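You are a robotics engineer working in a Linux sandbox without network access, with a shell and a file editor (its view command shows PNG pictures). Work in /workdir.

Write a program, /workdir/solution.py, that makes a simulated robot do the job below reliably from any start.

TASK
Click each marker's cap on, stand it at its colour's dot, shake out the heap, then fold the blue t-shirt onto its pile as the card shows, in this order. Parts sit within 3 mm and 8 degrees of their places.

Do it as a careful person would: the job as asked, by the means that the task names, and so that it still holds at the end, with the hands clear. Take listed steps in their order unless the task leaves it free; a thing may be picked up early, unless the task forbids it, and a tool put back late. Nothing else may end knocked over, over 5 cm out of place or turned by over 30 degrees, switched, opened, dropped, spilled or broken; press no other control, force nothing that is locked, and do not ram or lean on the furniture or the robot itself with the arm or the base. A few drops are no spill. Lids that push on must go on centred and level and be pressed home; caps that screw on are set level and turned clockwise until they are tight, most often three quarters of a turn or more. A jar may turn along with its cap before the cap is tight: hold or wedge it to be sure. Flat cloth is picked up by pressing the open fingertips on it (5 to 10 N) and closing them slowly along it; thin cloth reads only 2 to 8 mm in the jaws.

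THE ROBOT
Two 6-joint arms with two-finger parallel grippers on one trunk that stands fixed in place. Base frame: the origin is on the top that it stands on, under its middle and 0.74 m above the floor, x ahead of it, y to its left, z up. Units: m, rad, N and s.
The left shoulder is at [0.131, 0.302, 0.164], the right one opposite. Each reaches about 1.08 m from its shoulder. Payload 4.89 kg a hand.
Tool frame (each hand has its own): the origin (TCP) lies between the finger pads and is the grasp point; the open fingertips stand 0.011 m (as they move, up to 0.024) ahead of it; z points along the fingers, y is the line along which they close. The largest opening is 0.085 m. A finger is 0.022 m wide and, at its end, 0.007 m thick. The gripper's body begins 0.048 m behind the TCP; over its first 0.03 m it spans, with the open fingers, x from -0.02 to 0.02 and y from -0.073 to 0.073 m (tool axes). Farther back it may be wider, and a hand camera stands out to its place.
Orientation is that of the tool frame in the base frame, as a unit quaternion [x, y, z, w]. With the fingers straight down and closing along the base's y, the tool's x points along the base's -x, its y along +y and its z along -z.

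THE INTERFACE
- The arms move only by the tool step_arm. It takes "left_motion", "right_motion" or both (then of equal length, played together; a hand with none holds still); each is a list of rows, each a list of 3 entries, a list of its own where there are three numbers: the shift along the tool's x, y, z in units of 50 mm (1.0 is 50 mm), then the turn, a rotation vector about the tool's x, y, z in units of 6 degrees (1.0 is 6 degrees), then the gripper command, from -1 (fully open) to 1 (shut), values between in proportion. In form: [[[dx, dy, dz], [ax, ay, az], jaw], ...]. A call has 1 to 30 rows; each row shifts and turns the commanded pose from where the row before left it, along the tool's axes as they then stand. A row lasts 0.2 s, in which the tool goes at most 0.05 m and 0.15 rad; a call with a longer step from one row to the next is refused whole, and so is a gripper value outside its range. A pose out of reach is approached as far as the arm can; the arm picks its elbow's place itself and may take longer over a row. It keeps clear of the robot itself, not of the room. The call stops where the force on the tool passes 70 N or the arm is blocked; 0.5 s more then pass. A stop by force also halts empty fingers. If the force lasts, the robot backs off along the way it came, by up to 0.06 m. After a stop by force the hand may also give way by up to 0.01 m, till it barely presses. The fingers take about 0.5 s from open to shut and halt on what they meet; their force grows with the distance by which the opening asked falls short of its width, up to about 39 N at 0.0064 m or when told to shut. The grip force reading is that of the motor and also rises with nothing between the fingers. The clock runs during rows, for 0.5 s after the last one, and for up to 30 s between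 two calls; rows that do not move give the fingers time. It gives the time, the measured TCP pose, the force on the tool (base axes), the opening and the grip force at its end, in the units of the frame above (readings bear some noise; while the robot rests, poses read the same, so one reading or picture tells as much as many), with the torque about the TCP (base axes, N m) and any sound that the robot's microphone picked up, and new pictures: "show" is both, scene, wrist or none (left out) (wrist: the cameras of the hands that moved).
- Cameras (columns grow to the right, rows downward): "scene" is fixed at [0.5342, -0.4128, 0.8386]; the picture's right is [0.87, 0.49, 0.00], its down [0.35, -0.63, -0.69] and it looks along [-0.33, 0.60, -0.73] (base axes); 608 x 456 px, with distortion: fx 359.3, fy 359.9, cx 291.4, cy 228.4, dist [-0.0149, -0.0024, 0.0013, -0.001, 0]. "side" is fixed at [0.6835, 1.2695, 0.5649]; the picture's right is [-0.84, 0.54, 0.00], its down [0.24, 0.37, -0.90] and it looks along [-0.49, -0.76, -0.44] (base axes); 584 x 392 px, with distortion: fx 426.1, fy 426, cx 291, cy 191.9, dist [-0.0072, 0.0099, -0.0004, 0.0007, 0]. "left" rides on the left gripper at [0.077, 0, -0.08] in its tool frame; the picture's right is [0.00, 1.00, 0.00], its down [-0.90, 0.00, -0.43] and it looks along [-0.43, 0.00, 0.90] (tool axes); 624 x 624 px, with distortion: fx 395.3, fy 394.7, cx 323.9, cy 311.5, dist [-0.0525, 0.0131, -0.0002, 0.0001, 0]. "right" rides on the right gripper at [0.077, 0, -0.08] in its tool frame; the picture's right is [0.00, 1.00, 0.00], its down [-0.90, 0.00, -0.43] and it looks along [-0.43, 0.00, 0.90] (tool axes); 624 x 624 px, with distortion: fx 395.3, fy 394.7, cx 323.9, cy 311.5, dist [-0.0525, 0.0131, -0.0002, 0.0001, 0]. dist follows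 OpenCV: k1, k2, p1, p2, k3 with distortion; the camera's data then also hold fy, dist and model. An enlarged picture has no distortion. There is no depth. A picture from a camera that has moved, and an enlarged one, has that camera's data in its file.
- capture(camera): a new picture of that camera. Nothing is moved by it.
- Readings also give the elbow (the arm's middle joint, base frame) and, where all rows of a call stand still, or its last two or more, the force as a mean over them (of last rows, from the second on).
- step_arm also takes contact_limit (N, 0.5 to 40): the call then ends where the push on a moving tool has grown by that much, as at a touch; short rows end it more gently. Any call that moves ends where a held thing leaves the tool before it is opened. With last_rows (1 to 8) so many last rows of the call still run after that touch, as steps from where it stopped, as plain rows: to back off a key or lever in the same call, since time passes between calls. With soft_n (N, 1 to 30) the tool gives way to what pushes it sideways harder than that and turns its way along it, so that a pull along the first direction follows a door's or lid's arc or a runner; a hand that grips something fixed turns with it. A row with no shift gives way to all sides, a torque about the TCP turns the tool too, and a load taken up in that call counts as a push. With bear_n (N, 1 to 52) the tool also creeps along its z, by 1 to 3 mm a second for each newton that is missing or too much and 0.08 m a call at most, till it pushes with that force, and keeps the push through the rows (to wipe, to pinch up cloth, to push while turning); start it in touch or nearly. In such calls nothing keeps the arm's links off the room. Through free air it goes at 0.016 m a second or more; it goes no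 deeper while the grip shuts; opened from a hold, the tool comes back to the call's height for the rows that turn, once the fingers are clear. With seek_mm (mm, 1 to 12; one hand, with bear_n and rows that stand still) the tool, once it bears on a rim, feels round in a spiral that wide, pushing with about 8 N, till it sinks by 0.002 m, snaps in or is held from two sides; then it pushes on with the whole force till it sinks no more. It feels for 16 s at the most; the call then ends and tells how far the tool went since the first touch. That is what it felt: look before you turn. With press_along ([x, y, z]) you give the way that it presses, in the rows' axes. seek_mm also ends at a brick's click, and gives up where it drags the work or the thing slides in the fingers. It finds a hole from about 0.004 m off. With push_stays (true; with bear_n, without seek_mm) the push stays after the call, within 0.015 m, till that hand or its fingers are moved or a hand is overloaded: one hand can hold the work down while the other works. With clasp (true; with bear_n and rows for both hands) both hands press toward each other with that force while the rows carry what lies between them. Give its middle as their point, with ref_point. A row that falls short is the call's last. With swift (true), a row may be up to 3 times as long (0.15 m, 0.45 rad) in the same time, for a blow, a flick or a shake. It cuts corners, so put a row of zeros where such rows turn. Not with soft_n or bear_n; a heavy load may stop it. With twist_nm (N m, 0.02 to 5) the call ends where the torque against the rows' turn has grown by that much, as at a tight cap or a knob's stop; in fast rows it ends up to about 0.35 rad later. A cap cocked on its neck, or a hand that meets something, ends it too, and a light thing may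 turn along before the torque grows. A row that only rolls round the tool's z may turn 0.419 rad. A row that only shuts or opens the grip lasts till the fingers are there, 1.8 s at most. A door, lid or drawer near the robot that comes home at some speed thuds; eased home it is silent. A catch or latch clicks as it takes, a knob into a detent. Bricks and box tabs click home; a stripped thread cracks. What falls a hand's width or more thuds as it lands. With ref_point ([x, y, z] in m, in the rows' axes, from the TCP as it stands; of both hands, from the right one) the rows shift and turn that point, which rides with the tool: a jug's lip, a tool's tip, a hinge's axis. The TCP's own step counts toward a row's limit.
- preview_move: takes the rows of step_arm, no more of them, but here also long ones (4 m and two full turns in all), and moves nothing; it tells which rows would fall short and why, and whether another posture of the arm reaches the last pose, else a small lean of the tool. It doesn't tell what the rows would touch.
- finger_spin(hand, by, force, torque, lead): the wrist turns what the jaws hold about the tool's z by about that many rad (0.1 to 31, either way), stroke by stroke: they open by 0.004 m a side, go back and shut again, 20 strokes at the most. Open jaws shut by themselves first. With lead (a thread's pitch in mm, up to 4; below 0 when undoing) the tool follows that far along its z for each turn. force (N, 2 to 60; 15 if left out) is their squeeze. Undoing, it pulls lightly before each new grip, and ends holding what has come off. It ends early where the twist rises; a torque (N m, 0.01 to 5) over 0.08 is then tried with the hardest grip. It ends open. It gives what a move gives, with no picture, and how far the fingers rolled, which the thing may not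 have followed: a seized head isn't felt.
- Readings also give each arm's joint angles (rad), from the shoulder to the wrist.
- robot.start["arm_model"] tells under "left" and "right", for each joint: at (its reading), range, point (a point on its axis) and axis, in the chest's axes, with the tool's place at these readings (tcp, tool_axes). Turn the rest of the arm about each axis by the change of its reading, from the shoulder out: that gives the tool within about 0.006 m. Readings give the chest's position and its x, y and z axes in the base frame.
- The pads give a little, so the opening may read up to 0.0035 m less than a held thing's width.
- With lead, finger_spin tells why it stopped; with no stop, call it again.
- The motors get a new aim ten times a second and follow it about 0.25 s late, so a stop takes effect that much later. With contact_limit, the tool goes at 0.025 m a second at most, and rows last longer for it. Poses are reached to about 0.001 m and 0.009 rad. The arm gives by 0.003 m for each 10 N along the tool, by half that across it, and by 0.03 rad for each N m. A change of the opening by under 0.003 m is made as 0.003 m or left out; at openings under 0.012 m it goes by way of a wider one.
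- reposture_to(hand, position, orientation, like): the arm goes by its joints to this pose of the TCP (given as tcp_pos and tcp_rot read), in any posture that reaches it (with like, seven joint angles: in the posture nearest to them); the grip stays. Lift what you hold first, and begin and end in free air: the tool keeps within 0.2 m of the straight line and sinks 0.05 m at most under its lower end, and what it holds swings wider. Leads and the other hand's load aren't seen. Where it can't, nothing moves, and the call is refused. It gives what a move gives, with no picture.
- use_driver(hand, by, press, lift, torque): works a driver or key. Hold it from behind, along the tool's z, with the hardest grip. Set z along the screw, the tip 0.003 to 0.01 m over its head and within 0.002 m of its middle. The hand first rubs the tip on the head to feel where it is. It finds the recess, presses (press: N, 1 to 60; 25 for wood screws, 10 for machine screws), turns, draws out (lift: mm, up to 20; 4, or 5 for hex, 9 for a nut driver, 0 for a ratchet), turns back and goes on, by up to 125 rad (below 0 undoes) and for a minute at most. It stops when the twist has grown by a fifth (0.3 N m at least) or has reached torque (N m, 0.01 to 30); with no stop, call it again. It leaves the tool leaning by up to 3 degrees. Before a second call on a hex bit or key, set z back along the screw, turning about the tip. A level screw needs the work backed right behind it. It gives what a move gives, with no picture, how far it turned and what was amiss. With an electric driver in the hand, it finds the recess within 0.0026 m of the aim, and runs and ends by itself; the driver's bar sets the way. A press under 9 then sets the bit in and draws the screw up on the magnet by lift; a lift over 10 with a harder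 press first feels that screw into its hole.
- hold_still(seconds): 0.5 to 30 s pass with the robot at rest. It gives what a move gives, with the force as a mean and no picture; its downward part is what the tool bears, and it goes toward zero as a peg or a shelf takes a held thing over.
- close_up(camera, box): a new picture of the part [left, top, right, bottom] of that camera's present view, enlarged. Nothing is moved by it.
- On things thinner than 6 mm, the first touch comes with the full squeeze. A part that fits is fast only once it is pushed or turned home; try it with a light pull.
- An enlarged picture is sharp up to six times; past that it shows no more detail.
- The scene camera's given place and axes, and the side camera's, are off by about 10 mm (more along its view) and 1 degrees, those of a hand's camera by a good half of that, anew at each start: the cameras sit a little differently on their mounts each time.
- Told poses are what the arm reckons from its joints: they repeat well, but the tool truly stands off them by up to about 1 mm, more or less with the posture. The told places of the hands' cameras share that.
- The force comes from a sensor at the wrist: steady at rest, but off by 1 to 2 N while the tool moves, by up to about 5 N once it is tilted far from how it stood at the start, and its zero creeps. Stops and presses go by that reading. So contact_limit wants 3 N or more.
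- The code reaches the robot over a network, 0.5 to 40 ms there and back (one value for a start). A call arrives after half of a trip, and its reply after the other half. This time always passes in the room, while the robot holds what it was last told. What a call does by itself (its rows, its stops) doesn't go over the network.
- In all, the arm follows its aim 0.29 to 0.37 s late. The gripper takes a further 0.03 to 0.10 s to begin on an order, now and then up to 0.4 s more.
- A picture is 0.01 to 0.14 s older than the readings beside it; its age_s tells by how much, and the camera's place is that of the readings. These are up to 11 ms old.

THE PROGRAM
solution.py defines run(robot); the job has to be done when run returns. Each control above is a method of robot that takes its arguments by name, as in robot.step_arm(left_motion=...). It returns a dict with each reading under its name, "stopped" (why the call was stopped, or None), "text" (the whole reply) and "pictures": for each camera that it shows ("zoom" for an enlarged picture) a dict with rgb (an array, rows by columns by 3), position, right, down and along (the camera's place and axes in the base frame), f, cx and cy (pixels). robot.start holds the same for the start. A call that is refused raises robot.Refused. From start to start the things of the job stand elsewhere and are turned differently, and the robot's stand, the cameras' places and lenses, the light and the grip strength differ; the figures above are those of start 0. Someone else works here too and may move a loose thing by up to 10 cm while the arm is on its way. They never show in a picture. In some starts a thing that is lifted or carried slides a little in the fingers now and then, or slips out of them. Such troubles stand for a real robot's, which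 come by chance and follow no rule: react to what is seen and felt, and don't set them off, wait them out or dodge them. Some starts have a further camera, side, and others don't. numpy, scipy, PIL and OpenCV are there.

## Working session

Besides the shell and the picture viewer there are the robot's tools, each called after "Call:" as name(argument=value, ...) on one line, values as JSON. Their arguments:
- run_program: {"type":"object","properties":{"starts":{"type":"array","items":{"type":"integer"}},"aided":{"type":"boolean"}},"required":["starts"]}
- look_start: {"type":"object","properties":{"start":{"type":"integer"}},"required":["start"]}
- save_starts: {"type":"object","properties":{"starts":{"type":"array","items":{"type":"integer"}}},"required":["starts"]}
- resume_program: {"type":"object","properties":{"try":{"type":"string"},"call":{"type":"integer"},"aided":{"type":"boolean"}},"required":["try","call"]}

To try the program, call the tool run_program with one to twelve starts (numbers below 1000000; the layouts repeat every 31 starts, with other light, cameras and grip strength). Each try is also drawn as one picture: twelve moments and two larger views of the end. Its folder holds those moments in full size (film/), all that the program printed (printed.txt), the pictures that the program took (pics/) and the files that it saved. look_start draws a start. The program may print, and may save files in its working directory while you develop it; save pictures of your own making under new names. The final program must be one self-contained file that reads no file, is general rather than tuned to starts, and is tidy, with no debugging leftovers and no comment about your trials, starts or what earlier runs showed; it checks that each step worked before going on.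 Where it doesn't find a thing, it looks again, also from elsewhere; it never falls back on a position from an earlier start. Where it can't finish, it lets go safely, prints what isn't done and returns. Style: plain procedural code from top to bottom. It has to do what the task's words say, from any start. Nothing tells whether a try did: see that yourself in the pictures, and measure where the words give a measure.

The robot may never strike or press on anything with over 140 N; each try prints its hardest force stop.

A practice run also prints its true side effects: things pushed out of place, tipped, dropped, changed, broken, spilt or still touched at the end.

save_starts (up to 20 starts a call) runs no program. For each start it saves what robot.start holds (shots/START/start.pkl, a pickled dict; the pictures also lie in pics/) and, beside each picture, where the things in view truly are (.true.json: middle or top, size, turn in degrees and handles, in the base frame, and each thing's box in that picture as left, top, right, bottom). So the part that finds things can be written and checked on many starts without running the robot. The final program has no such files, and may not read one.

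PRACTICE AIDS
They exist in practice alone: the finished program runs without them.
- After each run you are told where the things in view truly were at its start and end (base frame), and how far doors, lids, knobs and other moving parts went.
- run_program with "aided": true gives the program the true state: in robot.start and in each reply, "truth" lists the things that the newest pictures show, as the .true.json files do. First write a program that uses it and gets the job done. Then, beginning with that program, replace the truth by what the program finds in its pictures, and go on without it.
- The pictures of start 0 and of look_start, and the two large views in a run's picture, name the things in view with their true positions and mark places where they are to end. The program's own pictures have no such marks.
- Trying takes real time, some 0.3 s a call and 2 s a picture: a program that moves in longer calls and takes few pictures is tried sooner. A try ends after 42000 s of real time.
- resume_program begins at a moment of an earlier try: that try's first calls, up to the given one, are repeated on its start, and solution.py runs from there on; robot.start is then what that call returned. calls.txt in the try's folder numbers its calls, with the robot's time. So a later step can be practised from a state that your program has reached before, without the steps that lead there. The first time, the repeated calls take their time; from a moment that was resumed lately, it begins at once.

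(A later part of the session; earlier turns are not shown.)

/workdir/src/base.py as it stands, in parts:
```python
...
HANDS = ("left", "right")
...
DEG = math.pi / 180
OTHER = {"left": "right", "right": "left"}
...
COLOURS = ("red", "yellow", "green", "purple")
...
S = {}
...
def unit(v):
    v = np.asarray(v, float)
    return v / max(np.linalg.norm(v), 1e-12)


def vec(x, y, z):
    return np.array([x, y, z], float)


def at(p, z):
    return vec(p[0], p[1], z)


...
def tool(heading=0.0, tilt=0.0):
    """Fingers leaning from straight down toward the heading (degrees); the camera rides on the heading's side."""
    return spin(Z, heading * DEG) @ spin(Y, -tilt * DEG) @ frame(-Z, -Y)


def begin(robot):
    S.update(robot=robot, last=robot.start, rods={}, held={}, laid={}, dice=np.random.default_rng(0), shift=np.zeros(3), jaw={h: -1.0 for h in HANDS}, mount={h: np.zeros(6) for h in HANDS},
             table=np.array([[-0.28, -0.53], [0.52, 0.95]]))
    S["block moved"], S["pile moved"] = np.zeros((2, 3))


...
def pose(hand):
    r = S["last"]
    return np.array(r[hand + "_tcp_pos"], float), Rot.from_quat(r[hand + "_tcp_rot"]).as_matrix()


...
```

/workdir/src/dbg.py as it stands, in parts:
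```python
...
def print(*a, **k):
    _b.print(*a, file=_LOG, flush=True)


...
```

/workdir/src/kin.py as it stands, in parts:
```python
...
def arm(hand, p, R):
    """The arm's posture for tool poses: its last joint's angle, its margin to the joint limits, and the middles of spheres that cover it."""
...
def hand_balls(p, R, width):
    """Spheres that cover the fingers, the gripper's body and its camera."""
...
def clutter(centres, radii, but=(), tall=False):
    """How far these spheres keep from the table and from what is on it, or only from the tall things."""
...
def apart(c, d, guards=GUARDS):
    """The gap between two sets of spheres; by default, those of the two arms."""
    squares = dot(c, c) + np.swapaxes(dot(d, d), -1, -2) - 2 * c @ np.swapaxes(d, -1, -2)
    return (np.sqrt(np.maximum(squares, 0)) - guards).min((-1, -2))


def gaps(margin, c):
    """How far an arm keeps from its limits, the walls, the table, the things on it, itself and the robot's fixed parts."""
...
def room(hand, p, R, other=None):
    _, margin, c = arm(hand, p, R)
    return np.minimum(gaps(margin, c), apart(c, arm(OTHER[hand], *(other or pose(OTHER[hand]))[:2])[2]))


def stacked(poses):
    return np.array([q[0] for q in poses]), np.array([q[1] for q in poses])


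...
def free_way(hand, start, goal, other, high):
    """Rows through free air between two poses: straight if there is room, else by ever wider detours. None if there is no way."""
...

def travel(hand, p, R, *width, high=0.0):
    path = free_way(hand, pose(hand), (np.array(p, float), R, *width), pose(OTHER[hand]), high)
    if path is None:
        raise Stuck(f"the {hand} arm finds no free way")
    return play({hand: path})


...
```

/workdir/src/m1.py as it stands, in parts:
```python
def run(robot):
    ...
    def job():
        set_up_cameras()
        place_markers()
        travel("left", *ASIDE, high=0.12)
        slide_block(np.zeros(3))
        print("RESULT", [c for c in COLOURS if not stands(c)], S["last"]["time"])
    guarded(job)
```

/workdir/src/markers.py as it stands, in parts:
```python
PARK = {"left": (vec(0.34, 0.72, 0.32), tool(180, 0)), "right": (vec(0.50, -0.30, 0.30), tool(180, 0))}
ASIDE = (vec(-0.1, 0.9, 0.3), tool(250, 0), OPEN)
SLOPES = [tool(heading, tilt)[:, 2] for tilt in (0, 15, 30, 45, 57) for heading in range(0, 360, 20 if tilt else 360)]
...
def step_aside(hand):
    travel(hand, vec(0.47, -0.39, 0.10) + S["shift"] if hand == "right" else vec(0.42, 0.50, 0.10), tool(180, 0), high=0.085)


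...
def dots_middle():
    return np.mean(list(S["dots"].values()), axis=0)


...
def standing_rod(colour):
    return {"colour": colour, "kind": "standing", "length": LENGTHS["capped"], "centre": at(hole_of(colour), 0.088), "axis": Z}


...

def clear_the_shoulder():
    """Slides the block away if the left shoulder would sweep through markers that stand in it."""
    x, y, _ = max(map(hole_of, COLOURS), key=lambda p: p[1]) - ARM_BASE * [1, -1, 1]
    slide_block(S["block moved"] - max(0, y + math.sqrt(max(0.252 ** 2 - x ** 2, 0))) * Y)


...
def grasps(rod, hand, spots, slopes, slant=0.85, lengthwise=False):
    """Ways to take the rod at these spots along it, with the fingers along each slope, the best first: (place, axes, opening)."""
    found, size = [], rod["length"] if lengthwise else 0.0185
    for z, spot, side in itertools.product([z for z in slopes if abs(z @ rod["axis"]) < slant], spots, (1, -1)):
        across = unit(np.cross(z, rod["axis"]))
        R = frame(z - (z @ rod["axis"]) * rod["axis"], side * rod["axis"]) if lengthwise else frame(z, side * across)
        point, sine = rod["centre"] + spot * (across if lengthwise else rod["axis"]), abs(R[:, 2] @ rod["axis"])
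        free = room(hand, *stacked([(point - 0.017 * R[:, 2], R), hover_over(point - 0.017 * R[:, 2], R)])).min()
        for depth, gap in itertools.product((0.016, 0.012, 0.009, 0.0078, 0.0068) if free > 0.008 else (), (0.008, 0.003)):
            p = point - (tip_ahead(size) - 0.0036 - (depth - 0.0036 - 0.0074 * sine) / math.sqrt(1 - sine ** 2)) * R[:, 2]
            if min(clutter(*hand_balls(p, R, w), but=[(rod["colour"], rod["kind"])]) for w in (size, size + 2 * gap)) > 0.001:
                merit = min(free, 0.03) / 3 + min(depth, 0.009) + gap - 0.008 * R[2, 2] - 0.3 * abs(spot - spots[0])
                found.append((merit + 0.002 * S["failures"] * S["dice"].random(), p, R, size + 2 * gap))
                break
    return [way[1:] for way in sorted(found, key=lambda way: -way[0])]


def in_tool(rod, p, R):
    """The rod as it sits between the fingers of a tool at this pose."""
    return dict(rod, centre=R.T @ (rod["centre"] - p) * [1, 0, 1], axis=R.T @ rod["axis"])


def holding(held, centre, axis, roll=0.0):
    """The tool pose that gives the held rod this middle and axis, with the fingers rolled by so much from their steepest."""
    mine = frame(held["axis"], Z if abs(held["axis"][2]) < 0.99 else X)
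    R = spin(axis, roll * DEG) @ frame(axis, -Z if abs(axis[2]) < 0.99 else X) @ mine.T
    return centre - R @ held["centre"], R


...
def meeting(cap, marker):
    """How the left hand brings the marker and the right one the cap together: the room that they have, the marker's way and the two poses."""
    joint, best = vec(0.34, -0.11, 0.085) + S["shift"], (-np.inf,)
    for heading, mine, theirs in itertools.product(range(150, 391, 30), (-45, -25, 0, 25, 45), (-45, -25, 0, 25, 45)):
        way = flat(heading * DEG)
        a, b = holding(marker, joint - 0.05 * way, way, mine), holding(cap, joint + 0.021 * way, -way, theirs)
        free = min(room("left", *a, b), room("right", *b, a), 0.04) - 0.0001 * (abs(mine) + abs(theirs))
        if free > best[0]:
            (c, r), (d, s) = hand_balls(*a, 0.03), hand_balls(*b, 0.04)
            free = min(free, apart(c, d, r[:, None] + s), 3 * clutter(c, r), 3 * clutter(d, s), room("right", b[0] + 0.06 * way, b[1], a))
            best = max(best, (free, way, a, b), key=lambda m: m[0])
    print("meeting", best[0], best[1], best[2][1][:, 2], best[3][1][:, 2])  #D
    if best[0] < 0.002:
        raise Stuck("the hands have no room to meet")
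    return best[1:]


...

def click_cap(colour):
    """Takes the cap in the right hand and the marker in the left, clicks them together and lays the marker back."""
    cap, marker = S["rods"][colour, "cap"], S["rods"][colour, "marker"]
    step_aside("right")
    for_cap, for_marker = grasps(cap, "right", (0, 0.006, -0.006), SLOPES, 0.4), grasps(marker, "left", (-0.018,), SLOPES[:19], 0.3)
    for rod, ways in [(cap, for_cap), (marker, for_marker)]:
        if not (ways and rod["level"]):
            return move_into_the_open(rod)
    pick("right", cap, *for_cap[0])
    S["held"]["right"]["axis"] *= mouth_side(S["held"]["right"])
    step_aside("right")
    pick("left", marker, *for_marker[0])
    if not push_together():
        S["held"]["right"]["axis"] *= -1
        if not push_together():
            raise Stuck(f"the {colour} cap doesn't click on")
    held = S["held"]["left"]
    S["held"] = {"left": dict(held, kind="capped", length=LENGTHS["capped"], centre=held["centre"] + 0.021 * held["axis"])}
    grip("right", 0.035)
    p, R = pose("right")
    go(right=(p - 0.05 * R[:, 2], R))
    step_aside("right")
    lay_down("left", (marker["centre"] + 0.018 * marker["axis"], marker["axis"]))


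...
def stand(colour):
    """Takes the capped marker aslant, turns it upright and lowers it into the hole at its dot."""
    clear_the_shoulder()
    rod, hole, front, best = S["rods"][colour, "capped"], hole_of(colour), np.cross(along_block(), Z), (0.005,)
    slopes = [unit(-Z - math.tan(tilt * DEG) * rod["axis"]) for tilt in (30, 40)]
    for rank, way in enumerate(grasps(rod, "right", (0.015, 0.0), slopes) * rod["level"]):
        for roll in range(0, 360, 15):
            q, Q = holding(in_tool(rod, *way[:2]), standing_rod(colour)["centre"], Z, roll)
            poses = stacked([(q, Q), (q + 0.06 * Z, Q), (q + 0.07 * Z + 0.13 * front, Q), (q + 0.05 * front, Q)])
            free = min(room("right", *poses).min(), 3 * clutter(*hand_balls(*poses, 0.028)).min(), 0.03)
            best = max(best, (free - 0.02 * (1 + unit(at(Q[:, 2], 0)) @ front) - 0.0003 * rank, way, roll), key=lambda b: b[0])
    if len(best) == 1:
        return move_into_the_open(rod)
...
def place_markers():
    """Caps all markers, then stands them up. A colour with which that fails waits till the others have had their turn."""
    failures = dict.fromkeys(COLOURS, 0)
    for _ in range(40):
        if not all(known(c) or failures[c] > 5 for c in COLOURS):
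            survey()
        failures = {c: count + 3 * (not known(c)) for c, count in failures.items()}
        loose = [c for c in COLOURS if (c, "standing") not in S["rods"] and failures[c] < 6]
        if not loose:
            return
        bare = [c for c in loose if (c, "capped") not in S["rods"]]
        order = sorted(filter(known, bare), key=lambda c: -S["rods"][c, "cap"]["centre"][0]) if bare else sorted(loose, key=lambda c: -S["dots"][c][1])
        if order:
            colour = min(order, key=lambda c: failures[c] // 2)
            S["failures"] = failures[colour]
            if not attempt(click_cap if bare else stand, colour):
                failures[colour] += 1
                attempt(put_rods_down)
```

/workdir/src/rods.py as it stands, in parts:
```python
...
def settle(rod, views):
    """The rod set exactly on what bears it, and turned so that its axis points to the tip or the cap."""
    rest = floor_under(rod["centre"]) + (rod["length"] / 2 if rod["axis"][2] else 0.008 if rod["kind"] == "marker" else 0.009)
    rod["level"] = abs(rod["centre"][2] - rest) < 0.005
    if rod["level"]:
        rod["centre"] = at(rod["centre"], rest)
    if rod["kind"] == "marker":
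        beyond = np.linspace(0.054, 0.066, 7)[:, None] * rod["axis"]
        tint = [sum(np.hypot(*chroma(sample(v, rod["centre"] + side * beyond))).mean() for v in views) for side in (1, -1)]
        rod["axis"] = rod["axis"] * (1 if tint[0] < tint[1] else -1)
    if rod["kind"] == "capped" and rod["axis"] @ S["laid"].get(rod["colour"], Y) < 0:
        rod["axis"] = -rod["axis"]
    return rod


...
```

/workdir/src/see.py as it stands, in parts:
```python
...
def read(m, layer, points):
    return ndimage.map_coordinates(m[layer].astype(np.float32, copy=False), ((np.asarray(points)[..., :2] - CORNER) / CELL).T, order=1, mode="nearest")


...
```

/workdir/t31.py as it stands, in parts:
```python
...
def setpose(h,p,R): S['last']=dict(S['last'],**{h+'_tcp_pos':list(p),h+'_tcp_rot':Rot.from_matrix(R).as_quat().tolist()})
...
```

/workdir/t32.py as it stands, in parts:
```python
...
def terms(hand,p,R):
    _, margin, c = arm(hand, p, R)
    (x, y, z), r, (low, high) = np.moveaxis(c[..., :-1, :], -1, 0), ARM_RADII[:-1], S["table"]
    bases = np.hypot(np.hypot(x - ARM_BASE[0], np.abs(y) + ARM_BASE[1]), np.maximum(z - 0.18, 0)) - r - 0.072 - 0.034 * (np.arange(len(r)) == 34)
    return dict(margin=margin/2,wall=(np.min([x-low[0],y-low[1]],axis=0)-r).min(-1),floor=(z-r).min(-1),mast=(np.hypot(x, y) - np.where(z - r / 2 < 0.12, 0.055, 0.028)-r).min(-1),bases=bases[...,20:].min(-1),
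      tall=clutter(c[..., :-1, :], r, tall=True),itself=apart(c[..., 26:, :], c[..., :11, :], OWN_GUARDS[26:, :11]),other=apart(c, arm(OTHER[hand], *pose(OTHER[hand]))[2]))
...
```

```bash
cd /workdir && cat > t34.py <<'E'
exec(open('t32.py').read().split('for n in (8')[0])
S['failures']=0
for sh,mv in (((0,.1),-.091),((0,0),0),((0,-.1),0),((.05,.05),-.024)):
    S['shift']=at(sh,0); S['table']=np.array([[-0.33, -0.63], [0.52, 0.80]]) + sh; S['block moved']=mv*Y
    S['dots']={c:np.array([0.1475,0.048+0.04*k+mv,0.049])+S['shift'] for k,c in enumerate(COLOURS)}
    S['rods']={}
    for h in HANDS: setpose(h,*PARK[h])
    for colour in ('purple','red'):
        rod=dict(colour=colour,kind='capped',length=0.142,centre=vec(0.34,-0.119,0.018)+S['shift'],axis=Y,level=True)
        slopes = [unit(-Z - math.tan(tilt * DEG) * rod["axis"]) for tilt in (20,30, 40,50)]
        front=X
        for way in grasps(rod, "right", (0.015,), slopes):
            res=[]
            for roll in range(0, 360, 15):
                q, Q = holding(in_tool(rod, *way[:2]), standing_rod(colour)["centre"], Z, roll)
                poses = stacked([(q, Q), (q + 0.06 * Z, Q), (q + 0.07 * Z + 0.13 * front, Q), (q + 0.05 * front, Q)])
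                T=terms('right',*poses); T['hand']=3*clutter(*hand_balls(*poses, 0.028))
                res.append((min(v.min() for v in T.values()),roll,Q[:,2],Q[:,0],{k:(round(float(v.min()),3),int(v.argmin())) for k,v in T.items() if v.min()<0.025}))
            print(sh,colour,way[1][:,0],sum(r[0]>0.01 for r in res),*max(res,key=lambda r:r[0]))
    if mv:
        setpose('left',*ASIDE[:2])
        S['rods']={(c,'standing'):standing_rod(c) for c in COLOURS}
        for h,t in ((270,-35),(270,-25),(270,-45),(270,-55),(90,25),(90,35),(90,45),(90,55),(90,65)):
            R=tool(h,t); p = dots_middle() - 0.072 * Y - 0.0205 * X - 0.024 * Z - 0.008 * R[:, 2]
            T=terms('right',*stacked([(p,R),(p-0.06*R[:,2],R)]))
            print('slide',h,t,{k:(round(float(v.min()),3),int(v.argmin())) for k,v in T.items() if v.min()<0.03})
E
python t34.py
```

```text
Traceback (most recent call last):
  File "/workdir/t34.py", line 1, in <module>
    exec(open('t32.py').read().split('for n in (8')[0])
    ~~~~^^^^^^^^^^^^^^^^^^^^^^^^^^^^^^^^^^^^^^^^^^^^^^^
  File "<string>", line 1, in <module>
  File "<string>", line 10, in <module>
NameError: name 'lean' is not defined. Did you mean: 'len'?
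```

```bash
cd /workdir && sed -i 's/^leans = .*/lean=lambda h,t: tool(h,t)[:,2]; leans=SLOPES; S["failures"]=0/' t31.py && python t34.py
```

```text
(0, 0.1) purple [ 0.    -0.94   0.342] 0 -0.03165514346282264 330 [ 0.814 -0.47  -0.342] [-0.296  0.171 -0.94 ] {'wall': (0.02, 0), 'mast': (-0.032, 1), 'other': (-0.023, 2)}
(0, 0.1) purple [ 0.     0.94  -0.342] 7 0.041402552059761774 150 [-0.814  0.47  -0.342] [-0.296  0.171  0.94 ] {}
(0, 0.1) purple [ 0.    -0.866  0.5  ] 7 0.014110542562650093 90 [ 0.     0.866 -0.5  ] [-0.    -0.5   -0.866] {'tall': (0.014, 0)}
(0, 0.1) red [ 0.    -0.94   0.342] 5 0.029673404260122774 135 [-0.664  0.664 -0.342] [ 0.242 -0.242 -0.94 ] {}
(0, 0.1) red [ 0.     0.94  -0.342] 9 0.05648430748112332 135 [-0.664  0.664 -0.342] [-0.242  0.242  0.94 ] {}
(0, 0.1) red [ 0.    -0.866  0.5  ] 8 0.054110542562650105 150 [-0.75   0.433 -0.5  ] [ 0.433 -0.25  -0.866] {}
slide 270 -35 {'mast': (-0.0, 0), 'tall': (0.01, 0)}
slide 270 -25 {'mast': (0.002, 0), 'tall': (-0.003, 0)}
slide 270 -45 {'margin': (-0.008, 1), 'floor': (0.013, 0), 'mast': (-0.001, 0), 'bases': (0.014, 1), 'tall': (0.002, 0), 'itself': (-0.009, 1)}
slide 270 -55 {'margin': (-0.052, 1), 'floor': (-0.009, 0), 'mast': (-0.001, 0), 'bases': (-0.021, 1), 'tall': (-0.018, 0), 'itself': (-0.042, 1)}
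slide 90 25 {'mast': (0.002, 0), 'tall': (-0.019, 0)}
slide 90 35 {'mast': (-0.0, 0), 'tall': (-0.028, 0)}
slide 90 45 {'margin': (-0.008, 1), 'mast': (-0.001, 0), 'bases': (0.014, 1), 'tall': (-0.009, 0), 'itself': (-0.009, 1)}
slide 90 55 {'margin': (-0.052, 1), 'mast': (-0.001, 0), 'bases': (-0.021, 1), 'tall': (0.013, 0), 'itself': (-0.042, 1)}
slide 90 65 {'margin': (-0.117, 1), 'floor': (0.001, 0), 'mast': (-0.0, 0), 'bases': (-0.049, 1), 'tall': (0.01, 0), 'itself': (-0.064, 1)}
(0, 0) purple [ 0.    -0.94   0.342] 0 -0.019592789105247227 210 [-0.814 -0.47  -0.342] [ 0.296  0.171 -0.94 ] {'margin': (-0.005, 2), 'mast': (0.016, 0), 'tall': (0.019, 0), 'other': (-0.02, 0)}
(0, 0) purple [ 0.     0.94  -0.342] 7 0.04140255205976172 150 [-0.814  0.47  -0.342] [-0.296  0.171  0.94 ] {}
(0, 0) purple [ 0.    -0.866  0.5  ] 7 0.014110542562650093 90 [ 0.     0.866 -0.5  ] [-0.    -0.5   -0.866] {'tall': (0.014, 0)}
(0, 0) red [ 0.    -0.94   0.342] 1 0.01099795768349177 120 [-0.47   0.814 -0.342] [ 0.171 -0.296 -0.94 ] {'margin': (0.025, 0), 'tall': (0.011, 3), 'hand': (0.02, 3)}
(0, 0) red [ 0.     0.94  -0.342] 8 0.041402552059761746 195 [-0.908 -0.243 -0.342] [-0.33  -0.089  0.94 ] {}
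(0, 0) red [ 0.    -0.866  0.5  ] 7 0.028467313890911405 120 [-0.433  0.75  -0.5  ] [ 0.25  -0.433 -0.866] {}
(0, -0.1) purple [ 0.    -0.94   0.342] 0 -0.007606150305483145 315 [ 0.664 -0.664 -0.342] [-0.242  0.242 -0.94 ] {'mast': (-0.008, 1), 'other': (0.014, 2)}
(0, -0.1) purple [ 0.     0.94  -0.342] 9 0.045059920465481046 210 [-0.814 -0.47  -0.342] [-0.296 -0.171  0.94 ] {}
(0, -0.1) purple [ 0.    -0.866  0.5  ] 8 0.014110542562650066 90 [ 0.     0.866 -0.5  ] [-0.    -0.5   -0.866] {'mast': (0.018, 0), 'tall': (0.014, 0)}
(0, -0.1) red [ 0.    -0.94   0.342] 1 0.01099795768349179 120 [-0.47   0.814 -0.342] [ 0.171 -0.296 -0.94 ] {'tall': (0.011, 3), 'itself': (0.021, 0), 'hand': (0.02, 3)}
(0, -0.1) red [ 0.     0.94  -0.342] 10 0.041402552059761746 195 [-0.908 -0.243 -0.342] [-0.33  -0.089  0.94 ] {}
(0, -0.1) red [ 0.    -0.866  0.5  ] 7 0.02039855639586935 120 [-0.433  0.75  -0.5  ] [ 0.25  -0.433 -0.866] {'itself': (0.02, 0)}
(0.05, 0.05) purple [ 0.    -0.94   0.342] 0 -0.01814077923609317 345 [ 0.908 -0.243 -0.342] [-0.33   0.089 -0.94 ] {'mast': (-0.016, 0), 'other': (-0.018, 2)}
(0.05, 0.05) purple [ 0.     0.94  -0.342] 6 0.030695142826522887 90 [ 0.     0.94  -0.342] [0.    0.342 0.94 ] {}
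(0.05, 0.05) purple [ 0.    -0.866  0.5  ] 7 0.014110542562650093 75 [ 0.224  0.837 -0.5  ] [-0.129 -0.483 -0.866] {'tall': (0.014, 3)}
(0.05, 0.05) red [ 0.    -0.94   0.342] 6 0.02967340426012276 90 [ 0.     0.94  -0.342] [-0.    -0.342 -0.94 ] {}
(0.05, 0.05) red [ 0.     0.94  -0.342] 11 0.0420872383547756 135 [-0.664  0.664 -0.342] [-0.242  0.242  0.94 ] {}
(0.05, 0.05) red [ 0.    -0.866  0.5  ] 11 0.05411054256265009 105 [-0.224  0.837 -0.5  ] [ 0.129 -0.483 -0.866] {}
slide 270 -35 {'tall': (0.01, 0)}
slide 270 -25 {'tall': (-0.003, 0)}
slide 270 -45 {'floor': (0.013, 0), 'tall': (0.004, 0), 'itself': (0.027, 1)}
slide 270 -55 {'margin': (-0.004, 1), 'floor': (-0.009, 0), 'bases': (0.018, 1), 'tall': (-0.018, 0), 'itself': (-0.005, 1)}
slide 90 25 {'tall': (-0.019, 0)}
slide 90 35 {'tall': (-0.028, 0)}
slide 90 45 {'tall': (-0.009, 0), 'itself': (0.027, 1)}
slide 90 55 {'margin': (-0.004, 1), 'bases': (0.018, 1), 'tall': (0.013, 0), 'itself': (-0.005, 1)}
slide 90 65 {'margin': (-0.006, 1), 'floor': (0.004, 0), 'bases': (-0.004, 1), 'tall': (0.006, 0), 'itself': (-0.014, 1)}
```

```bash
cd /workdir && python - <<'E'
def sub(f,a,b,n=1):
    s=open(f).read(); assert s.count(a)>=1,(f,a); open(f,'w').write(s.replace(a,b) if n==0 else s.replace(a,b,n))
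sub('src/markers.py','for tilt in (30, 40)]','for tilt in (10, 20, 30)]')
sub('src/markers.py','0))) * Y)','0))) * vec(-0.1, 1, 0))')
E
cat > ed.py <<'E'
def sub(f,a,b,n=1):
    f=f if '/' in f else '/workdir/src/'+f
    s=open(f).read(); assert s.count(a)>=1,(f,a); open(f,'w').write(s.replace(a,b) if n==0 else s.replace(a,b,n))
E
./mk.sh base.py kin.py cam.py dbg.py rods.py markers.py cloth.py m1.py
export OMP_NUM_THREADS=1
(python drym.py 8 25 21 5 > tmp/d1.txt 2>&1 &  python drym.py 9 3 14 1 > tmp/d2.txt 2>&1; wait); cat tmp/d1.txt tmp/d2.txt | grep -E "^!!|STUCK|CRASH|drag |^stand |meeting|RESULT" | cut -c1-150
```

```text
!! start 8
meeting 0.017879486285024344 [-0.866  0.5    0.   ] [-0.354 -0.612 -0.707] [ 0.354  0.612 -0.707]
meeting 0.017879486285024344 [-0.866  0.5    0.   ] [-0.354 -0.612 -0.707] [ 0.354  0.612 -0.707]
meeting 0.022654973739977415 [0.866 0.5   0.   ] [ 0.354 -0.612 -0.707] [-0.559  0.468 -0.685]
drag ('purple', 'cap') 0.049731355841546365 [-0.74  -0.198 -0.643] [-0.259  0.966  0.   ] [-0.03 -1.   -0.  ]
meeting 0.018083006032600997 [-0.866  0.5    0.   ] [-0.354 -0.612 -0.707] [ 0.354  0.612 -0.707]
!! call 476 (19 rows) close {('right', 'gaps'): (-0.004, 18)} {'right': [0.13, 0.13, 0.03]}
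!! call 477 (1 rows) close {('right', 'gaps'): (-0.004, 0)} {'right': [0.13, 0.13, 0.03]}
RESULT [] 839.2
!! time 839.2 116
!! start 25
meeting 0.028423637776886106 [-0. -1.  0.] [ 0.408 -0.258 -0.876] [-0.685  0.246 -0.685]
STUCK there is no room to put a thing down ['click_cap', 'lay_down'] 68.5
STUCK there is no room to put a thing down ['lay_down'] 73.8
STUCK there is no room to put a thing down ['lay_down'] 73.8
STUCK there is no room to put a thing down ['lay_down'] 73.8
STUCK a cap or marker can't be put down ['put_rods_down'] 73.8
meeting 0.019841996711111025 [-0.5   -0.866  0.   ] [-0.483 -0.019 -0.876] [ 0.47  -0.556 -0.685]
STUCK there is no room to put a thing down ['click_cap', 'lay_down'] 138.9
STUCK there is no room to put a thing down ['lay_down'] 143.6
STUCK there is no room to put a thing down ['lay_down'] 143.6
STUCK there is no room to put a thing down ['lay_down'] 143.6
STUCK a cap or marker can't be put down ['put_rods_down'] 143.6
meeting 0.017187333878929994 [-0. -1.  0.] [ 0.707 -0.    -0.707] [-0.707  0.    -0.707]
drag ('purple', 'cap') 0.05305492577668061 [-0.663 -0.383 -0.643] [-0.5    0.866  0.   ] [ 0.844 -0.536 -0.   ]
meeting 0.02049029105592854 [0.866 0.5   0.   ] [ 0.354 -0.612 -0.707] [-0.559  0.468 -0.685]
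!! call 143 (10 rows) close {('left', 'other'): (-0.007, 9)} {'left': [0.28, -0.23, 0.1]}
!! call 144 (9 rows) close {('right', 'other'): (-0.003, 0)} {'right': [0.41, -0.18, 0.1]}
!! call 149 (8 rows) close {('right', 'other'): (-0.007, 7)} {'right': [0.47, -0.49, 0.1]}
!! call 150 (11 rows) close {('left', 'other'): (-0.0, 0)} {'left': [0.4, -0.26, 0.06]}
meeting 0.017187333878929994 [-0. -1.  0.] [ 0.707 -0.    -0.707] [-0.707  0.    -0.707]
RESULT [] 931.4
!! time 931.4 114
!! start 21
meeting 0.028479024298328957 [-0.5   -0.866  0.   ] [ 0.225 -0.427 -0.876] [-0.468  0.558 -0.685]
meeting 0.02104135306919081 [0.866 0.5   0.   ] [ 0.354 -0.612 -0.707] [-0.566  0.462 -0.683]
!! call 55 (10 rows) close {('left', 'other'): (-0.007, 9)} {'left': [0.28, -0.23, 0.1]}
!! call 56 (10 rows) close {('right', 'other'): (-0.003, 0)} {'right': [0.41, -0.18, 0.1]}
!! call 61 (8 rows) close {('right', 'other'): (-0.007, 7)} {'right': [0.47, -0.49, 0.1]}
!! call 62 (11 rows) close {('left', 'other'): (0.003, 0)} {'left': [0.34, -0.26, 0.06]}
meeting 0.017187333878929987 [-0. -1.  0.] [ 0.707 -0.    -0.707] [-0.707  0.    -0.707]
meeting 0.017187333878929987 [-0. -1.  0.] [ 0.707 -0.    -0.707] [-0.707  0.    -0.707]
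stand purple 0.0282 180
stand green 0.02375555583355286 180
stand yellow 0.025520508075688772 150
stand red 0.025520508075688772 150
RESULT [] 345.9
!! time 345.9 20
!! start 5
meeting 0.01787948628502465 [-0.5   -0.866  0.   ] [-0.612  0.354 -0.707] [ 0.612 -0.354 -0.707]
meeting 0.018083006032600858 [0.866 0.5   0.   ] [ 0.354 -0.612 -0.707] [-0.354  0.612 -0.707]
meeting 0.013778642049190971 [0.866 0.5   0.   ] [ 0.354 -0.612 -0.707] [-0.117  0.721 -0.683]
meeting 0.013892855821548762 [-0. -1.  0.] [ 0.707 -0.    -0.707] [-0.684 -0.254 -0.684]
RESULT [] 825.8
!! time 825.8 130
!! start 9
meeting 0.018083006032600997 [-0.5   -0.866  0.   ] [-0.612  0.354 -0.707] [ 0.612 -0.354 -0.707]
meeting 0.018083006032600997 [-0.866  0.5    0.   ] [-0.354 -0.612 -0.707] [ 0.354  0.612 -0.707]
meeting 0.013778642049191124 [-0. -1.  0.] [ 0.707 -0.    -0.707] [-0.683 -0.259 -0.683]
meeting 0.022841571651848004 [-0.866  0.5    0.   ] [-0.354 -0.612 -0.707] [ 0.566  0.462 -0.683]
!! call 476 (19 rows) close {('right', 'gaps'): (-0.004, 18)} {'right': [0.13, 0.13, 0.03]}
!! call 477 (1 rows) close {('right', 'gaps'): (-0.004, 0)} {'right': [0.13, 0.13, 0.03]}
RESULT [] 838.0
!! time 838.0 113
!! start 3
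meeting 0.01787948628502465 [-0.866  0.5    0.   ] [-0.354 -0.612 -0.707] [ 0.354  0.612 -0.707]
STUCK there is no room to put a thing down ['click_cap', 'move_into_the_open', 'lay_down'] 72.5
STUCK there is no room to put a thing down ['lay_down'] 80.0
STUCK there is no room to put a thing down ['lay_down'] 80.0
STUCK there is no room to put a thing down ['lay_down'] 80.0
STUCK a cap or marker can't be put down ['put_rods_down'] 80.0
STUCK there is no room to put a thing down ['click_cap', 'move_into_the_open', 'lay_down'] 103.5
STUCK there is no room to put a thing down ['lay_down'] 112.2
STUCK there is no room to put a thing down ['lay_down'] 112.2
STUCK there is no room to put a thing down ['lay_down'] 112.2
STUCK a cap or marker can't be put down ['put_rods_down'] 112.2
meeting 0.012072411202146423 [-0.866 -0.5    0.   ] [ 0.354 -0.612 -0.707] [-0.354  0.612 -0.707]
meeting 0.01787948628502465 [-0.866  0.5    0.   ] [-0.354 -0.612 -0.707] [ 0.354  0.612 -0.707]
STUCK there is no room to put a thing down ['click_cap', 'move_into_the_open', 'lay_down'] 228.1
STUCK there is no room to put a thing down ['lay_down'] 232.0
STUCK there is no room to put a thing down ['lay_down'] 232.0
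STUCK there is no room to put a thing down ['lay_down'] 232.0
STUCK a cap or marker can't be put down ['put_rods_down'] 232.0
STUCK there is no room to put a thing down ['click_cap', 'move_into_the_open', 'lay_down'] 251.9
STUCK there is no room to put a thing down ['lay_down'] 256.6
STUCK there is no room to put a thing down ['lay_down'] 256.6
STUCK there is no room to put a thing down ['lay_down'] 256.6
STUCK a cap or marker can't be put down ['put_rods_down'] 256.6
STUCK there is no room to put a thing down ['click_cap', 'move_into_the_open', 'lay_down'] 275.7
STUCK there is no room to put a thing down ['lay_down'] 280.2
STUCK there is no room to put a thing down ['lay_down'] 280.2
STUCK there is no room to put a thing down ['lay_down'] 280.2
STUCK a cap or marker can't be put down ['put_rods_down'] 280.2
STUCK there is no room to put a thing down ['click_cap', 'move_into_the_open', 'lay_down'] 298.3
STUCK there is no room to put a thing down ['lay_down'] 303.0
STUCK there is no room to put a thing down ['lay_down'] 303.0
STUCK there is no room to put a thing down ['lay_down'] 303.0
STUCK a cap or marker can't be put down ['put_rods_down'] 303.0
RESULT [] 772.9
!! time 772.9 111
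!! start 14
STUCK there is no room to put a thing down ['click_cap', 'move_into_the_open', 'lay_down'] 20.3
STUCK there is no room to put a thing down ['lay_down'] 25.0
STUCK there is no room to put a thing down ['lay_down'] 25.0
STUCK there is no room to put a thing down ['lay_down'] 25.0
STUCK a cap or marker can't be put down ['put_rods_down'] 25.0
STUCK there is no room to put a thing down ['click_cap', 'move_into_the_open', 'lay_down'] 45.1
STUCK there is no room to put a thing down ['lay_down'] 49.8
STUCK there is no room to put a thing down ['lay_down'] 49.8
STUCK there is no room to put a thing down ['lay_down'] 49.8
STUCK a cap or marker can't be put down ['put_rods_down'] 49.8
meeting 0.01564969362137163 [-1.  0.  0.] [-0.258 -0.683 -0.683] [-0.224  0.689 -0.689]
STUCK there is no room to put a thing down ['click_cap', 'lay_down'] 117.5
STUCK there is no room to put a thing down ['lay_down'] 122.4
STUCK there is no room to put a thing down ['lay_down'] 122.4
STUCK there is no room to put a thing down ['lay_down'] 122.4
STUCK a cap or marker can't be put down ['put_rods_down'] 122.4
meeting 0.033106987781802766 [-0.866  0.5    0.   ] [-0.223  0.129 -0.966] [ 0.194 -0.112 -0.974]
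STUCK there is no room to put a thing down ['click_cap', 'lay_down'] 186.8
STUCK there is no room to put a thing down ['lay_down'] 196.2
STUCK there is no room to put a thing down ['lay_down'] 196.2
STUCK there is no room to put a thing down ['lay_down'] 196.2
STUCK a cap or marker can't be put down ['put_rods_down'] 196.2
meeting 0.021658263749317876 [0.866 0.5   0.   ] [ 0.354 -0.612 -0.707] [-0.561  0.466 -0.684]
!! call 126 (10 rows) close {('left', 'other'): (-0.007, 9)} {'left': [0.28, -0.23, 0.1]}
!! call 127 (10 rows) close {('right', 'other'): (-0.003, 0)} {'right': [0.42, -0.18, 0.1]}
!! call 132 (8 rows) close {('right', 'other'): (-0.007, 7)} {'right': [0.47, -0.49, 0.1]}
!! call 133 (11 rows) close {('left', 'other'): (-0.0, 0)} {'left': [0.4, -0.26, 0.06]}
meeting 0.017187333878929994 [-0. -1.  0.] [ 0.707 -0.    -0.707] [-0.707  0.    -0.707]
STUCK there is no room to put a thing down ['click_cap', 'move_into_the_open', 'lay_down'] 317.3
STUCK there is no room to put a thing down ['lay_down'] 324.4
STUCK there is no room to put a thing down ['lay_down'] 324.4
STUCK there is no room to put a thing down ['lay_down'] 324.4
STUCK a cap or marker can't be put down ['put_rods_down'] 324.4
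STUCK there is no room to put a thing down ['click_cap', 'move_into_the_open', 'lay_down'] 348.1
STUCK there is no room to put a thing down ['lay_down'] 356.4
STUCK there is no room to put a thing down ['lay_down'] 356.4
STUCK there is no room to put a thing down ['lay_down'] 356.4
STUCK a cap or marker can't be put down ['put_rods_down'] 356.4
meeting 0.014285305034443273 [-0. -1.  0.] [ 0.408 -0.258 -0.876] [-0.689 -0.224 -0.689]
STUCK there is no room to put a thing down ['click_cap', 'lay_down'] 428.9
STUCK there is no room to put a thing down ['lay_down'] 434.2
STUCK there is no room to put a thing down ['lay_down'] 434.2
STUCK there is no room to put a thing down ['lay_down'] 434.2
STUCK a cap or marker can't be put down ['put_rods_down'] 434.2
meeting 0.033 [-0.5   -0.866  0.   ] [ 0.225 -0.427 -0.876] [-0.485  0.539 -0.689]
STUCK there is no room to put a thing down ['click_cap', 'lay_down'] 497.5
STUCK there is no room to put a thing down ['lay_down'] 502.2
STUCK there is no room to put a thing down ['lay_down'] 502.2
STUCK there is no room to put a thing down ['lay_down'] 502.2
STUCK a cap or marker can't be put down ['put_rods_down'] 502.2
STUCK there is no room to put a thing down ['click_cap', 'move_into_the_open', 'lay_down'] 522.5
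STUCK there is no room to put a thing down ['lay_down'] 537.2
STUCK there is no room to put a thing down ['lay_down'] 537.2
STUCK there is no room to put a thing down ['lay_down'] 537.2
STUCK a cap or marker can't be put down ['put_rods_down'] 537.2
meeting 0.029814485403335332 [-0.5   -0.866  0.   ] [ 0.366 -0.211 -0.906] [-0.468  0.559 -0.685]
stand purple 0.0282 180
stand yellow 0.0282 180
stand green 0.02375555583355286 180
stand red 0.02582050807568877 150
RESULT [] 716.7
!! time 716.7 39
!! start 1
meeting 0.017879486285024497 [0.866 0.5   0.   ] [ 0.354 -0.612 -0.707] [-0.354  0.612 -0.707]
meeting 0.018083006032600997 [-0.5   -0.866  0.   ] [-0.612  0.354 -0.707] [ 0.612 -0.354 -0.707]
meeting 0.022821478950239844 [0.866 0.5   0.   ] [ 0.354 -0.612 -0.707] [-0.566  0.462 -0.683]
meeting 0.008044092322194378 [-0. -1.  0.] [-0.707  0.    -0.707] [ 0.683 -0.259 -0.683]
RESULT [] 820.0
!! time 820.0 105
```

```bash
cd /workdir && cat > t35.py <<'E'
exec(open('t32.py').read().split('for n in (8')[0])
C=[(x,y,z,h,t) for x in (0.3,0.4,0.5,0.6,0.7,0.8) for y in (-0.3,-0.35,-0.4,-0.45,-0.5) for z in (0.1,0.2,0.3,0.45) for h,t in ((180,0),(180,30),(0,30),(0,60),(270,30),(270,-30),(315,45))]
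M=[]
for sh in ((0,.1),(0,0),(0,-.1),(.05,.05)):
    S['shift']=at(sh,0); S['table']=np.array([[-0.33, -0.63], [0.52, 0.80]]) + sh; S['rods']={}
    L=arm('left',*stacked([(vec(x,-0.155,z)+S['shift'],tool(90,0)) for x in (0.285,0.34,0.395,0.45) for z in (0.033,0.11)]))[2]
    _,m,c=arm('right',*stacked([(vec(x,y,z)+S['shift'],tool(h,t)) for x,y,z,h,t in C]))
    M.append([gaps(m,c),np.min([apart(l,c) for l in L],axis=0)])
M=np.array(M); sc=np.minimum(M[:,0].min(0)*2,M[:,1].min(0))
for i in list(np.argsort(-sc)[:15])+[i for i in np.argsort(-sc) if C[i][4]==0][:5]: print(C[i],M[:,0,i],M[:,1,i])
E
python t35.py
```

```text
(0.5, -0.3, 0.45, 315, 45) [0.045 0.07  0.057 0.069] [0.073 0.074 0.059 0.073]
(0.4, -0.3, 0.45, 270, 30) [0.06  0.07  0.056 0.069] [0.077 0.08  0.058 0.078]
(0.6, -0.3, 0.45, 315, 45) [0.069 0.069 0.056 0.069] [0.109 0.105 0.058 0.109]
(0.5, -0.3, 0.45, 270, 30) [0.069 0.069 0.056 0.07 ] [0.09  0.091 0.058 0.09 ]
(0.7, -0.3, 0.45, 315, 45) [0.07  0.07  0.057 0.071] [0.12  0.106 0.057 0.111]
(0.6, -0.3, 0.45, 270, 30) [0.071 0.07  0.058 0.072] [0.127 0.114 0.057 0.112]
(0.6, -0.3, 0.3, 270, 30) [0.071 0.07  0.058 0.071] [0.074 0.061 0.046 0.067]
(0.6, -0.35, 0.45, 270, 30) [0.07  0.07  0.055 0.071] [0.156 0.102 0.044 0.131]
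(0.6, -0.35, 0.3, 270, 30) [0.07  0.069 0.055 0.071] [0.088 0.074 0.044 0.081]
(0.7, -0.35, 0.45, 315, 45) [0.07  0.069 0.054 0.071] [0.132 0.102 0.044 0.122]
(0.3, -0.3, 0.45, 270, 30) [0.021 0.071 0.059 0.07 ] [0.079 0.081 0.06  0.079]
(0.5, -0.35, 0.3, 270, 30) [0.069 0.068 0.054 0.069] [0.049 0.049 0.042 0.049]
(0.5, -0.35, 0.45, 270, 30) [0.069 0.068 0.054 0.069] [0.125 0.105 0.042 0.125]
(0.6, -0.35, 0.45, 315, 45) [0.069 0.068 0.054 0.069] [0.133 0.106 0.041 0.121]
(0.4, -0.35, 0.45, 270, 30) [0.047 0.068 0.055 0.069] [0.115 0.11  0.037 0.115]
(0.6, -0.3, 0.1, 180, 0) [0.071 0.065 0.054 0.072] [0.073 0.059 0.026 0.066]
(0.6, -0.3, 0.45, 180, 0) [0.07  0.063 0.053 0.071] [0.143 0.085 0.026 0.141]
(0.6, -0.3, 0.2, 180, 0) [0.07  0.064 0.053 0.071] [0.085 0.072 0.026 0.079]
(0.6, -0.3, 0.3, 180, 0) [0.07  0.063 0.053 0.07 ] [0.092 0.085 0.026 0.092]
(0.5, -0.3, 0.2, 180, 0) [0.069 0.062 0.052 0.069] [0.038 0.038 0.019 0.038]
```

```bash
cd /workdir && sed -e 's/^C=.*/C=[(x,y,z,h,t) for x in (0.3,0.35,0.4,0.44) for y in (-0.26,-0.3,-0.35,-0.4,-0.45,-0.5) for z in (0.09,) for h in (180,210,240,270,0,30,60,90) for t in ((20,35,50,65) if h>100 else (-20,-35,-50,-65))]/' -e 's/+\[i for i in np.argsort(-sc) if C\[i\]\[4\]==0\]\[:5\]//' t35.py > t36.py && python t36.py
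```

```text
(0.44, -0.3, 0.09, 180, 35) [0.071 0.065 0.054 0.072] [0.028 0.028 0.025 0.028]
(0.4, -0.3, 0.09, 180, 35) [0.07  0.064 0.053 0.071] [0.028 0.028 0.022 0.028]
(0.35, -0.3, 0.09, 180, 50) [0.071 0.065 0.054 0.072] [0.025 0.025 0.022 0.025]
(0.4, -0.4, 0.09, 30, -50) [0.052 0.062 0.054 0.062] [0.066 0.06  0.022 0.064]
(0.4, -0.4, 0.09, 210, 50) [0.071 0.065 0.054 0.072] [0.066 0.06  0.022 0.064]
(0.44, -0.3, 0.09, 180, 20) [0.07  0.063 0.053 0.07 ] [0.025 0.025 0.021 0.025]
(0.44, -0.35, 0.09, 30, -35) [0.062 0.066 0.054 0.071] [0.046 0.034 0.02  0.04 ]
(0.44, -0.35, 0.09, 210, 35) [0.071 0.066 0.054 0.071] [0.046 0.034 0.02  0.04 ]
(0.3, -0.3, 0.09, 180, 65) [0.072 0.066 0.054 0.073] [0.024 0.024 0.019 0.024]
(0.35, -0.3, 0.09, 180, 35) [0.069 0.063 0.052 0.07 ] [0.027 0.027 0.019 0.027]
(0.3, -0.3, 0.09, 180, 50) [0.07  0.063 0.052 0.07 ] [0.024 0.024 0.018 0.024]
(0.35, -0.4, 0.09, 210, 50) [0.07  0.063 0.053 0.071] [0.049 0.045 0.018 0.047]
(0.35, -0.4, 0.09, 30, -50) [0.046 0.062 0.053 0.062] [0.049 0.045 0.018 0.047]
(0.4, -0.3, 0.09, 180, 20) [0.069 0.062 0.052 0.07 ] [0.028 0.028 0.018 0.028]
(0.44, -0.35, 0.09, 210, 20) [0.069 0.062 0.052 0.07 ] [0.061 0.049 0.018 0.057]
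```

```bash
cd /workdir && python - <<'E'
from ed import sub
sub('markers.py','''    travel(hand, vec(0.47, -0.39, 0.10) + S["shift"] if hand == "right" else vec(0.42, 0.50, 0.10), tool(180, 0), high=0.085)''',
'''    places = {"left": (vec(0.36, 0.58, 0.09), tool(150, 0)), "right": (vec(0.40, -0.30, 0.09) + S["shift"], tool(180, 35))}
    travel(hand, *places[hand], high=0.085)''')
sub('markers.py','(0.016, 0.012, 0.009, 0.0078, 0.0068) if','(0.0078, 0.0068) if')
sub('markers.py','+ min(depth, 0.009) + gap','+ depth + gap')
sub('markers.py','room("right", b[0] + 0.06 * way, b[1], a))','room("right", b[0] + 0.06 * way, b[1], a), 2 * room("left", *a))')
sub('kin.py','''def travel(hand, p, R, *width, high=0.0):
    path = free_way(hand, pose(hand), (np.array(p, float), R, *width), pose(OTHER[hand]), high)''','''def travel(hand, p, R, *width, high=0.0):
    path = free_way(hand, pose(hand), (np.array(p, float), R, *width), pose(OTHER[hand]), high)''')
E
./mk.sh base.py kin.py cam.py dbg.py rods.py markers.py cloth.py m1.py
export OMP_NUM_THREADS=1
(timeout 280 python -u drym.py 8 25 21 5 0 2 4 6 7 10 11 12 > tmp/d1.txt 2>&1 & timeout 280 python -u drym.py 9 3 14 1 13 15 16 17 18 19 20 22 > tmp/d2.txt 2>&1; wait); cat tmp/d1.txt tmp/d2.txt | grep -E "^!!|STUCK|CRASH|drag |meeting 0.00|meeting -" | cut -c1-150 | uniq | head -70
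```

```text
!! start 8
drag ('purple', 'cap') 0.049731355841546365 [-0.74  -0.198 -0.643] [-0.259  0.966  0.   ] [-0.03 -1.   -0.  ]
!! call 188 (19 rows) close {('right', 'gaps'): (-0.053, 12)} {'right': [0.13, 0.13, 0.03]}
!! call 189 (1 rows) close {('right', 'gaps'): (-0.046, 0)} {'right': [0.13, 0.13, 0.03]}
!! call 190 (2 rows) close {('right', 'gaps'): (-0.045, 0)} {'right': [0.13, 0.09, 0.09]}
!! time 374.6 20
!! start 25
drag ('purple', 'cap') 0.05305492577668061 [-0.663 -0.383 -0.643] [-0.5    0.866  0.   ] [ 0.844 -0.536 -0.   ]
!! time 363.0 19
!! start 21
!! time 318.1 15
!! start 5
!! time 366.1 12
!! start 0
!! call 129 (3 rows) close {('right', 'gaps'): (0.002, 2)} {'right': [0.16, -0.07, 0.06]}
!! call 130 (7 rows) close {('right', 'gaps'): (0.003, 0)} {'right': [0.17, -0.07, 0.04]}
!! time 327.3 9
!! start 2
!! time 728.8 68
!! start 4
!! call 177 (19 rows) close {('right', 'gaps'): (-0.053, 12)} {'right': [0.13, 0.13, 0.03]}
!! call 178 (1 rows) close {('right', 'gaps'): (-0.046, 0)} {'right': [0.13, 0.13, 0.03]}
!! call 179 (2 rows) close {('right', 'gaps'): (-0.045, 0)} {'right': [0.13, 0.09, 0.09]}
!! time 370.3 9
!! start 6
drag ('green', 'cap') 0.042759267459211325 [-0.242 -0.242 -0.94 ] [ 0.707 -0.707  0.   ] [ 0.679 -0.734 -0.   ]
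!! time 317.5 18
!! start 7
!! time 308.2 8
!! start 10
!! call 166 (19 rows) close {('right', 'gaps'): (-0.053, 12)} {'right': [0.13, 0.13, 0.03]}
!! call 167 (1 rows) close {('right', 'gaps'): (-0.046, 0)} {'right': [0.13, 0.13, 0.03]}
!! call 168 (2 rows) close {('right', 'gaps'): (-0.045, 0)} {'right': [0.13, 0.09, 0.09]}
!! time 340.0 10
!! start 11
!! call 179 (19 rows) close {('right', 'gaps'): (-0.053, 12)} {'right': [0.13, 0.13, 0.03]}
!! call 180 (1 rows) close {('right', 'gaps'): (-0.046, 0)} {'right': [0.13, 0.13, 0.03]}
!! call 181 (2 rows) close {('right', 'gaps'): (-0.045, 0)} {'right': [0.13, 0.09, 0.09]}
!! time 377.7 9
!! start 12
!! time 729.6 68
!! start 9
!! call 188 (19 rows) close {('right', 'gaps'): (-0.053, 12)} {'right': [0.13, 0.13, 0.03]}
!! call 189 (1 rows) close {('right', 'gaps'): (-0.046, 0)} {'right': [0.13, 0.13, 0.03]}
!! call 190 (2 rows) close {('right', 'gaps'): (-0.045, 0)} {'right': [0.13, 0.09, 0.09]}
!! time 372.4 18
!! start 3
!! time 722.7 74
!! start 14
!! call 108 (2 rows) close {('right', 'other'): (0.001, 1)} {'right': [0.3, -0.18, 0.13]}
!! call 109 (13 rows) close {('right', 'other'): (0.004, 7)} {'right': [0.4, -0.4, 0.09]}
!! time 329.3 9
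!! start 1
meeting 0.008044092322194378 [-0. -1.  0.] [-0.707  0.    -0.707] [ 0.683 -0.259 -0.683]
!! time 325.8 8
!! start 13
!! time 313.2 7
!! start 15
!! time 353.3 13
!! start 16
!! time 343.6 11
!! start 17
!! time 331.4 12
!! start 18
!! time 326.1 11
!! start 19
meeting 0.008036827596931272 [-0.866  0.5    0.   ] [-0.354 -0.612 -0.707] [ 0.117  0.721 -0.683]
!! call 170 (19 rows) close {('right', 'gaps'): (-0.053, 12)} {'right': [0.13, 0.13, 0.03]}
!! call 171 (1 rows) close {('right', 'gaps'): (-0.046, 0)} {'right': [0.13, 0.13, 0.03]}
!! call 172 (2 rows) close {('right', 'gaps'): (-0.045, 0)} {'right': [0.13, 0.09, 0.09]}
```

```bash
cd /workdir && python - <<'E'
from ed import sub
sub('markers.py','''    clear_the_shoulder()
    rod, hole''','''    travel("left", *ASIDE, high=0.12)
    clear_the_shoulder()
    rod, hole''')
sub('markers.py','''def click_cap(colour):''','''def cap_grasps(colour):
    cap = S["rods"][colour, "cap"]
    return grasps(cap, "right", (0, 0.006, -0.006), SLOPES, 0.4) * cap["level"]


def click_cap(colour):''')
sub('markers.py','''grasps(cap, "right", (0, 0.006, -0.006), SLOPES, 0.4), grasps(marker, "left", (-0.018,), SLOPES[:19], 0.3)
    for rod, ways in [(cap, for_cap), (marker, for_marker)]:
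        if not (ways and rod["level"]):''','''cap_grasps(colour), grasps(marker, "left", (-0.018,), SLOPES[:19], 0.3) * marker["level"]
    for rod, ways in [(cap, for_cap), (marker, for_marker)]:
        if not ways:''')
sub('markers.py','''key=lambda c: -S["rods"][c, "cap"]["centre"][0])''','''key=lambda c: (not cap_grasps(c), -S["rods"][c, "cap"]["centre"][0]))''')
sub('rods.py','''rod["level"] = abs(rod["centre"][2] - rest) < 0.005''','''rod["level"] = bool(abs(rod["centre"][2] - rest) < 0.005)''')
E
./mk.sh base.py kin.py cam.py dbg.py rods.py markers.py cloth.py m1.py
export OMP_NUM_THREADS=1
(timeout 280 python -u drym.py 2 3 23 24 6 > tmp/d1.txt 2>&1 & timeout 280 python -u drym.py 26 27 28 29 30 > tmp/d2.txt 2>&1; wait); cat tmp/d1.txt tmp/d2.txt | grep -E "^!!|STUCK|CRASH|drag |meeting 0.00|meeting -" | grep -v "0.13, 0.[01]" | cut -c1-150 | uniq | head -70
```

```text
!! start 2
CRASH Traceback (most recent call last):
!! time 12.3 0
!! start 3
CRASH Traceback (most recent call last):
!! time 12.5 0
!! start 23
CRASH Traceback (most recent call last):
!! time 12.5 0
!! start 24
CRASH Traceback (most recent call last):
!! time 12.7 0
!! start 6
CRASH Traceback (most recent call last):
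!! time 12.9 0
!! start 26
CRASH Traceback (most recent call last):
!! time 12.7 0
!! start 27
CRASH Traceback (most recent call last):
!! time 12.9 0
!! start 28
CRASH Traceback (most recent call last):
!! time 13.1 0
!! start 29
CRASH Traceback (most recent call last):
!! time 12.3 0
!! start 30
CRASH Traceback (most recent call last):
!! time 12.9 0
```

```bash
cd /workdir && sed -i 's/rods={}, held={}, laid={},/rods={}, held={}, laid={}, failures=0,/' src/base.py && ./mk.sh base.py kin.py cam.py dbg.py rods.py markers.py cloth.py m1.py
export OMP_NUM_THREADS=1
(timeout 280 python -u drym.py 2 3 23 24 6 > tmp/d1.txt 2>&1 & timeout 280 python -u drym.py 26 27 28 29 30 > tmp/d2.txt 2>&1; wait); cat tmp/d1.txt tmp/d2.txt | grep -E "^!!|STUCK|CRASH|drag |meeting 0.00|meeting -" | grep -v "0.13, 0.[01]" | cut -c1-150 | uniq | head -70
```

```text
!! start 2
!! call 174 (6 rows) close {('right', 'gaps'): (-0.015, 5)} {'right': [0.18, 0.08, 0.03]}
!! call 175 (1 rows) close {('right', 'gaps'): (-0.015, 0)} {'right': [0.18, 0.08, 0.03]}
!! time 351.2 23
!! start 3
!! call 181 (6 rows) close {('right', 'gaps'): (-0.015, 5)} {'right': [0.18, 0.08, 0.03]}
!! call 182 (1 rows) close {('right', 'gaps'): (-0.015, 0)} {'right': [0.18, 0.08, 0.03]}
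!! time 362.5 22
!! start 23
!! time 388.0 23
!! start 24
!! call 170 (6 rows) close {('right', 'gaps'): (-0.015, 5)} {'right': [0.18, 0.08, 0.03]}
!! call 171 (1 rows) close {('right', 'gaps'): (-0.015, 0)} {'right': [0.18, 0.08, 0.03]}
!! time 330.4 15
!! start 6
!! time 296.4 16
!! start 26
!! time 370.9 23
!! start 27
!! time 328.6 18
!! start 28
!! time 330.3 20
!! start 29
drag ('green', 'marker') 0.0397911455663615 [ 0.  0. -1.] [0. 1. 0.] [-0. -1. -0.]
!! call 73 (2 rows) close {('right', 'gaps'): (-0.012, 1)} {'right': [0.29, -0.15, 0.13]}
!! call 74 (22 rows) close {('right', 'other'): (-0.001, 10)} {'right': [0.4, -0.35, 0.09]}
drag ('purple', 'cap') 0.04876435806668532 [-0.    -0.766 -0.643] [-1.  0.  0.] [ 0.993  0.119 -0.   ]
!! time 432.3 38
!! start 30
!! time 333.9 19
```

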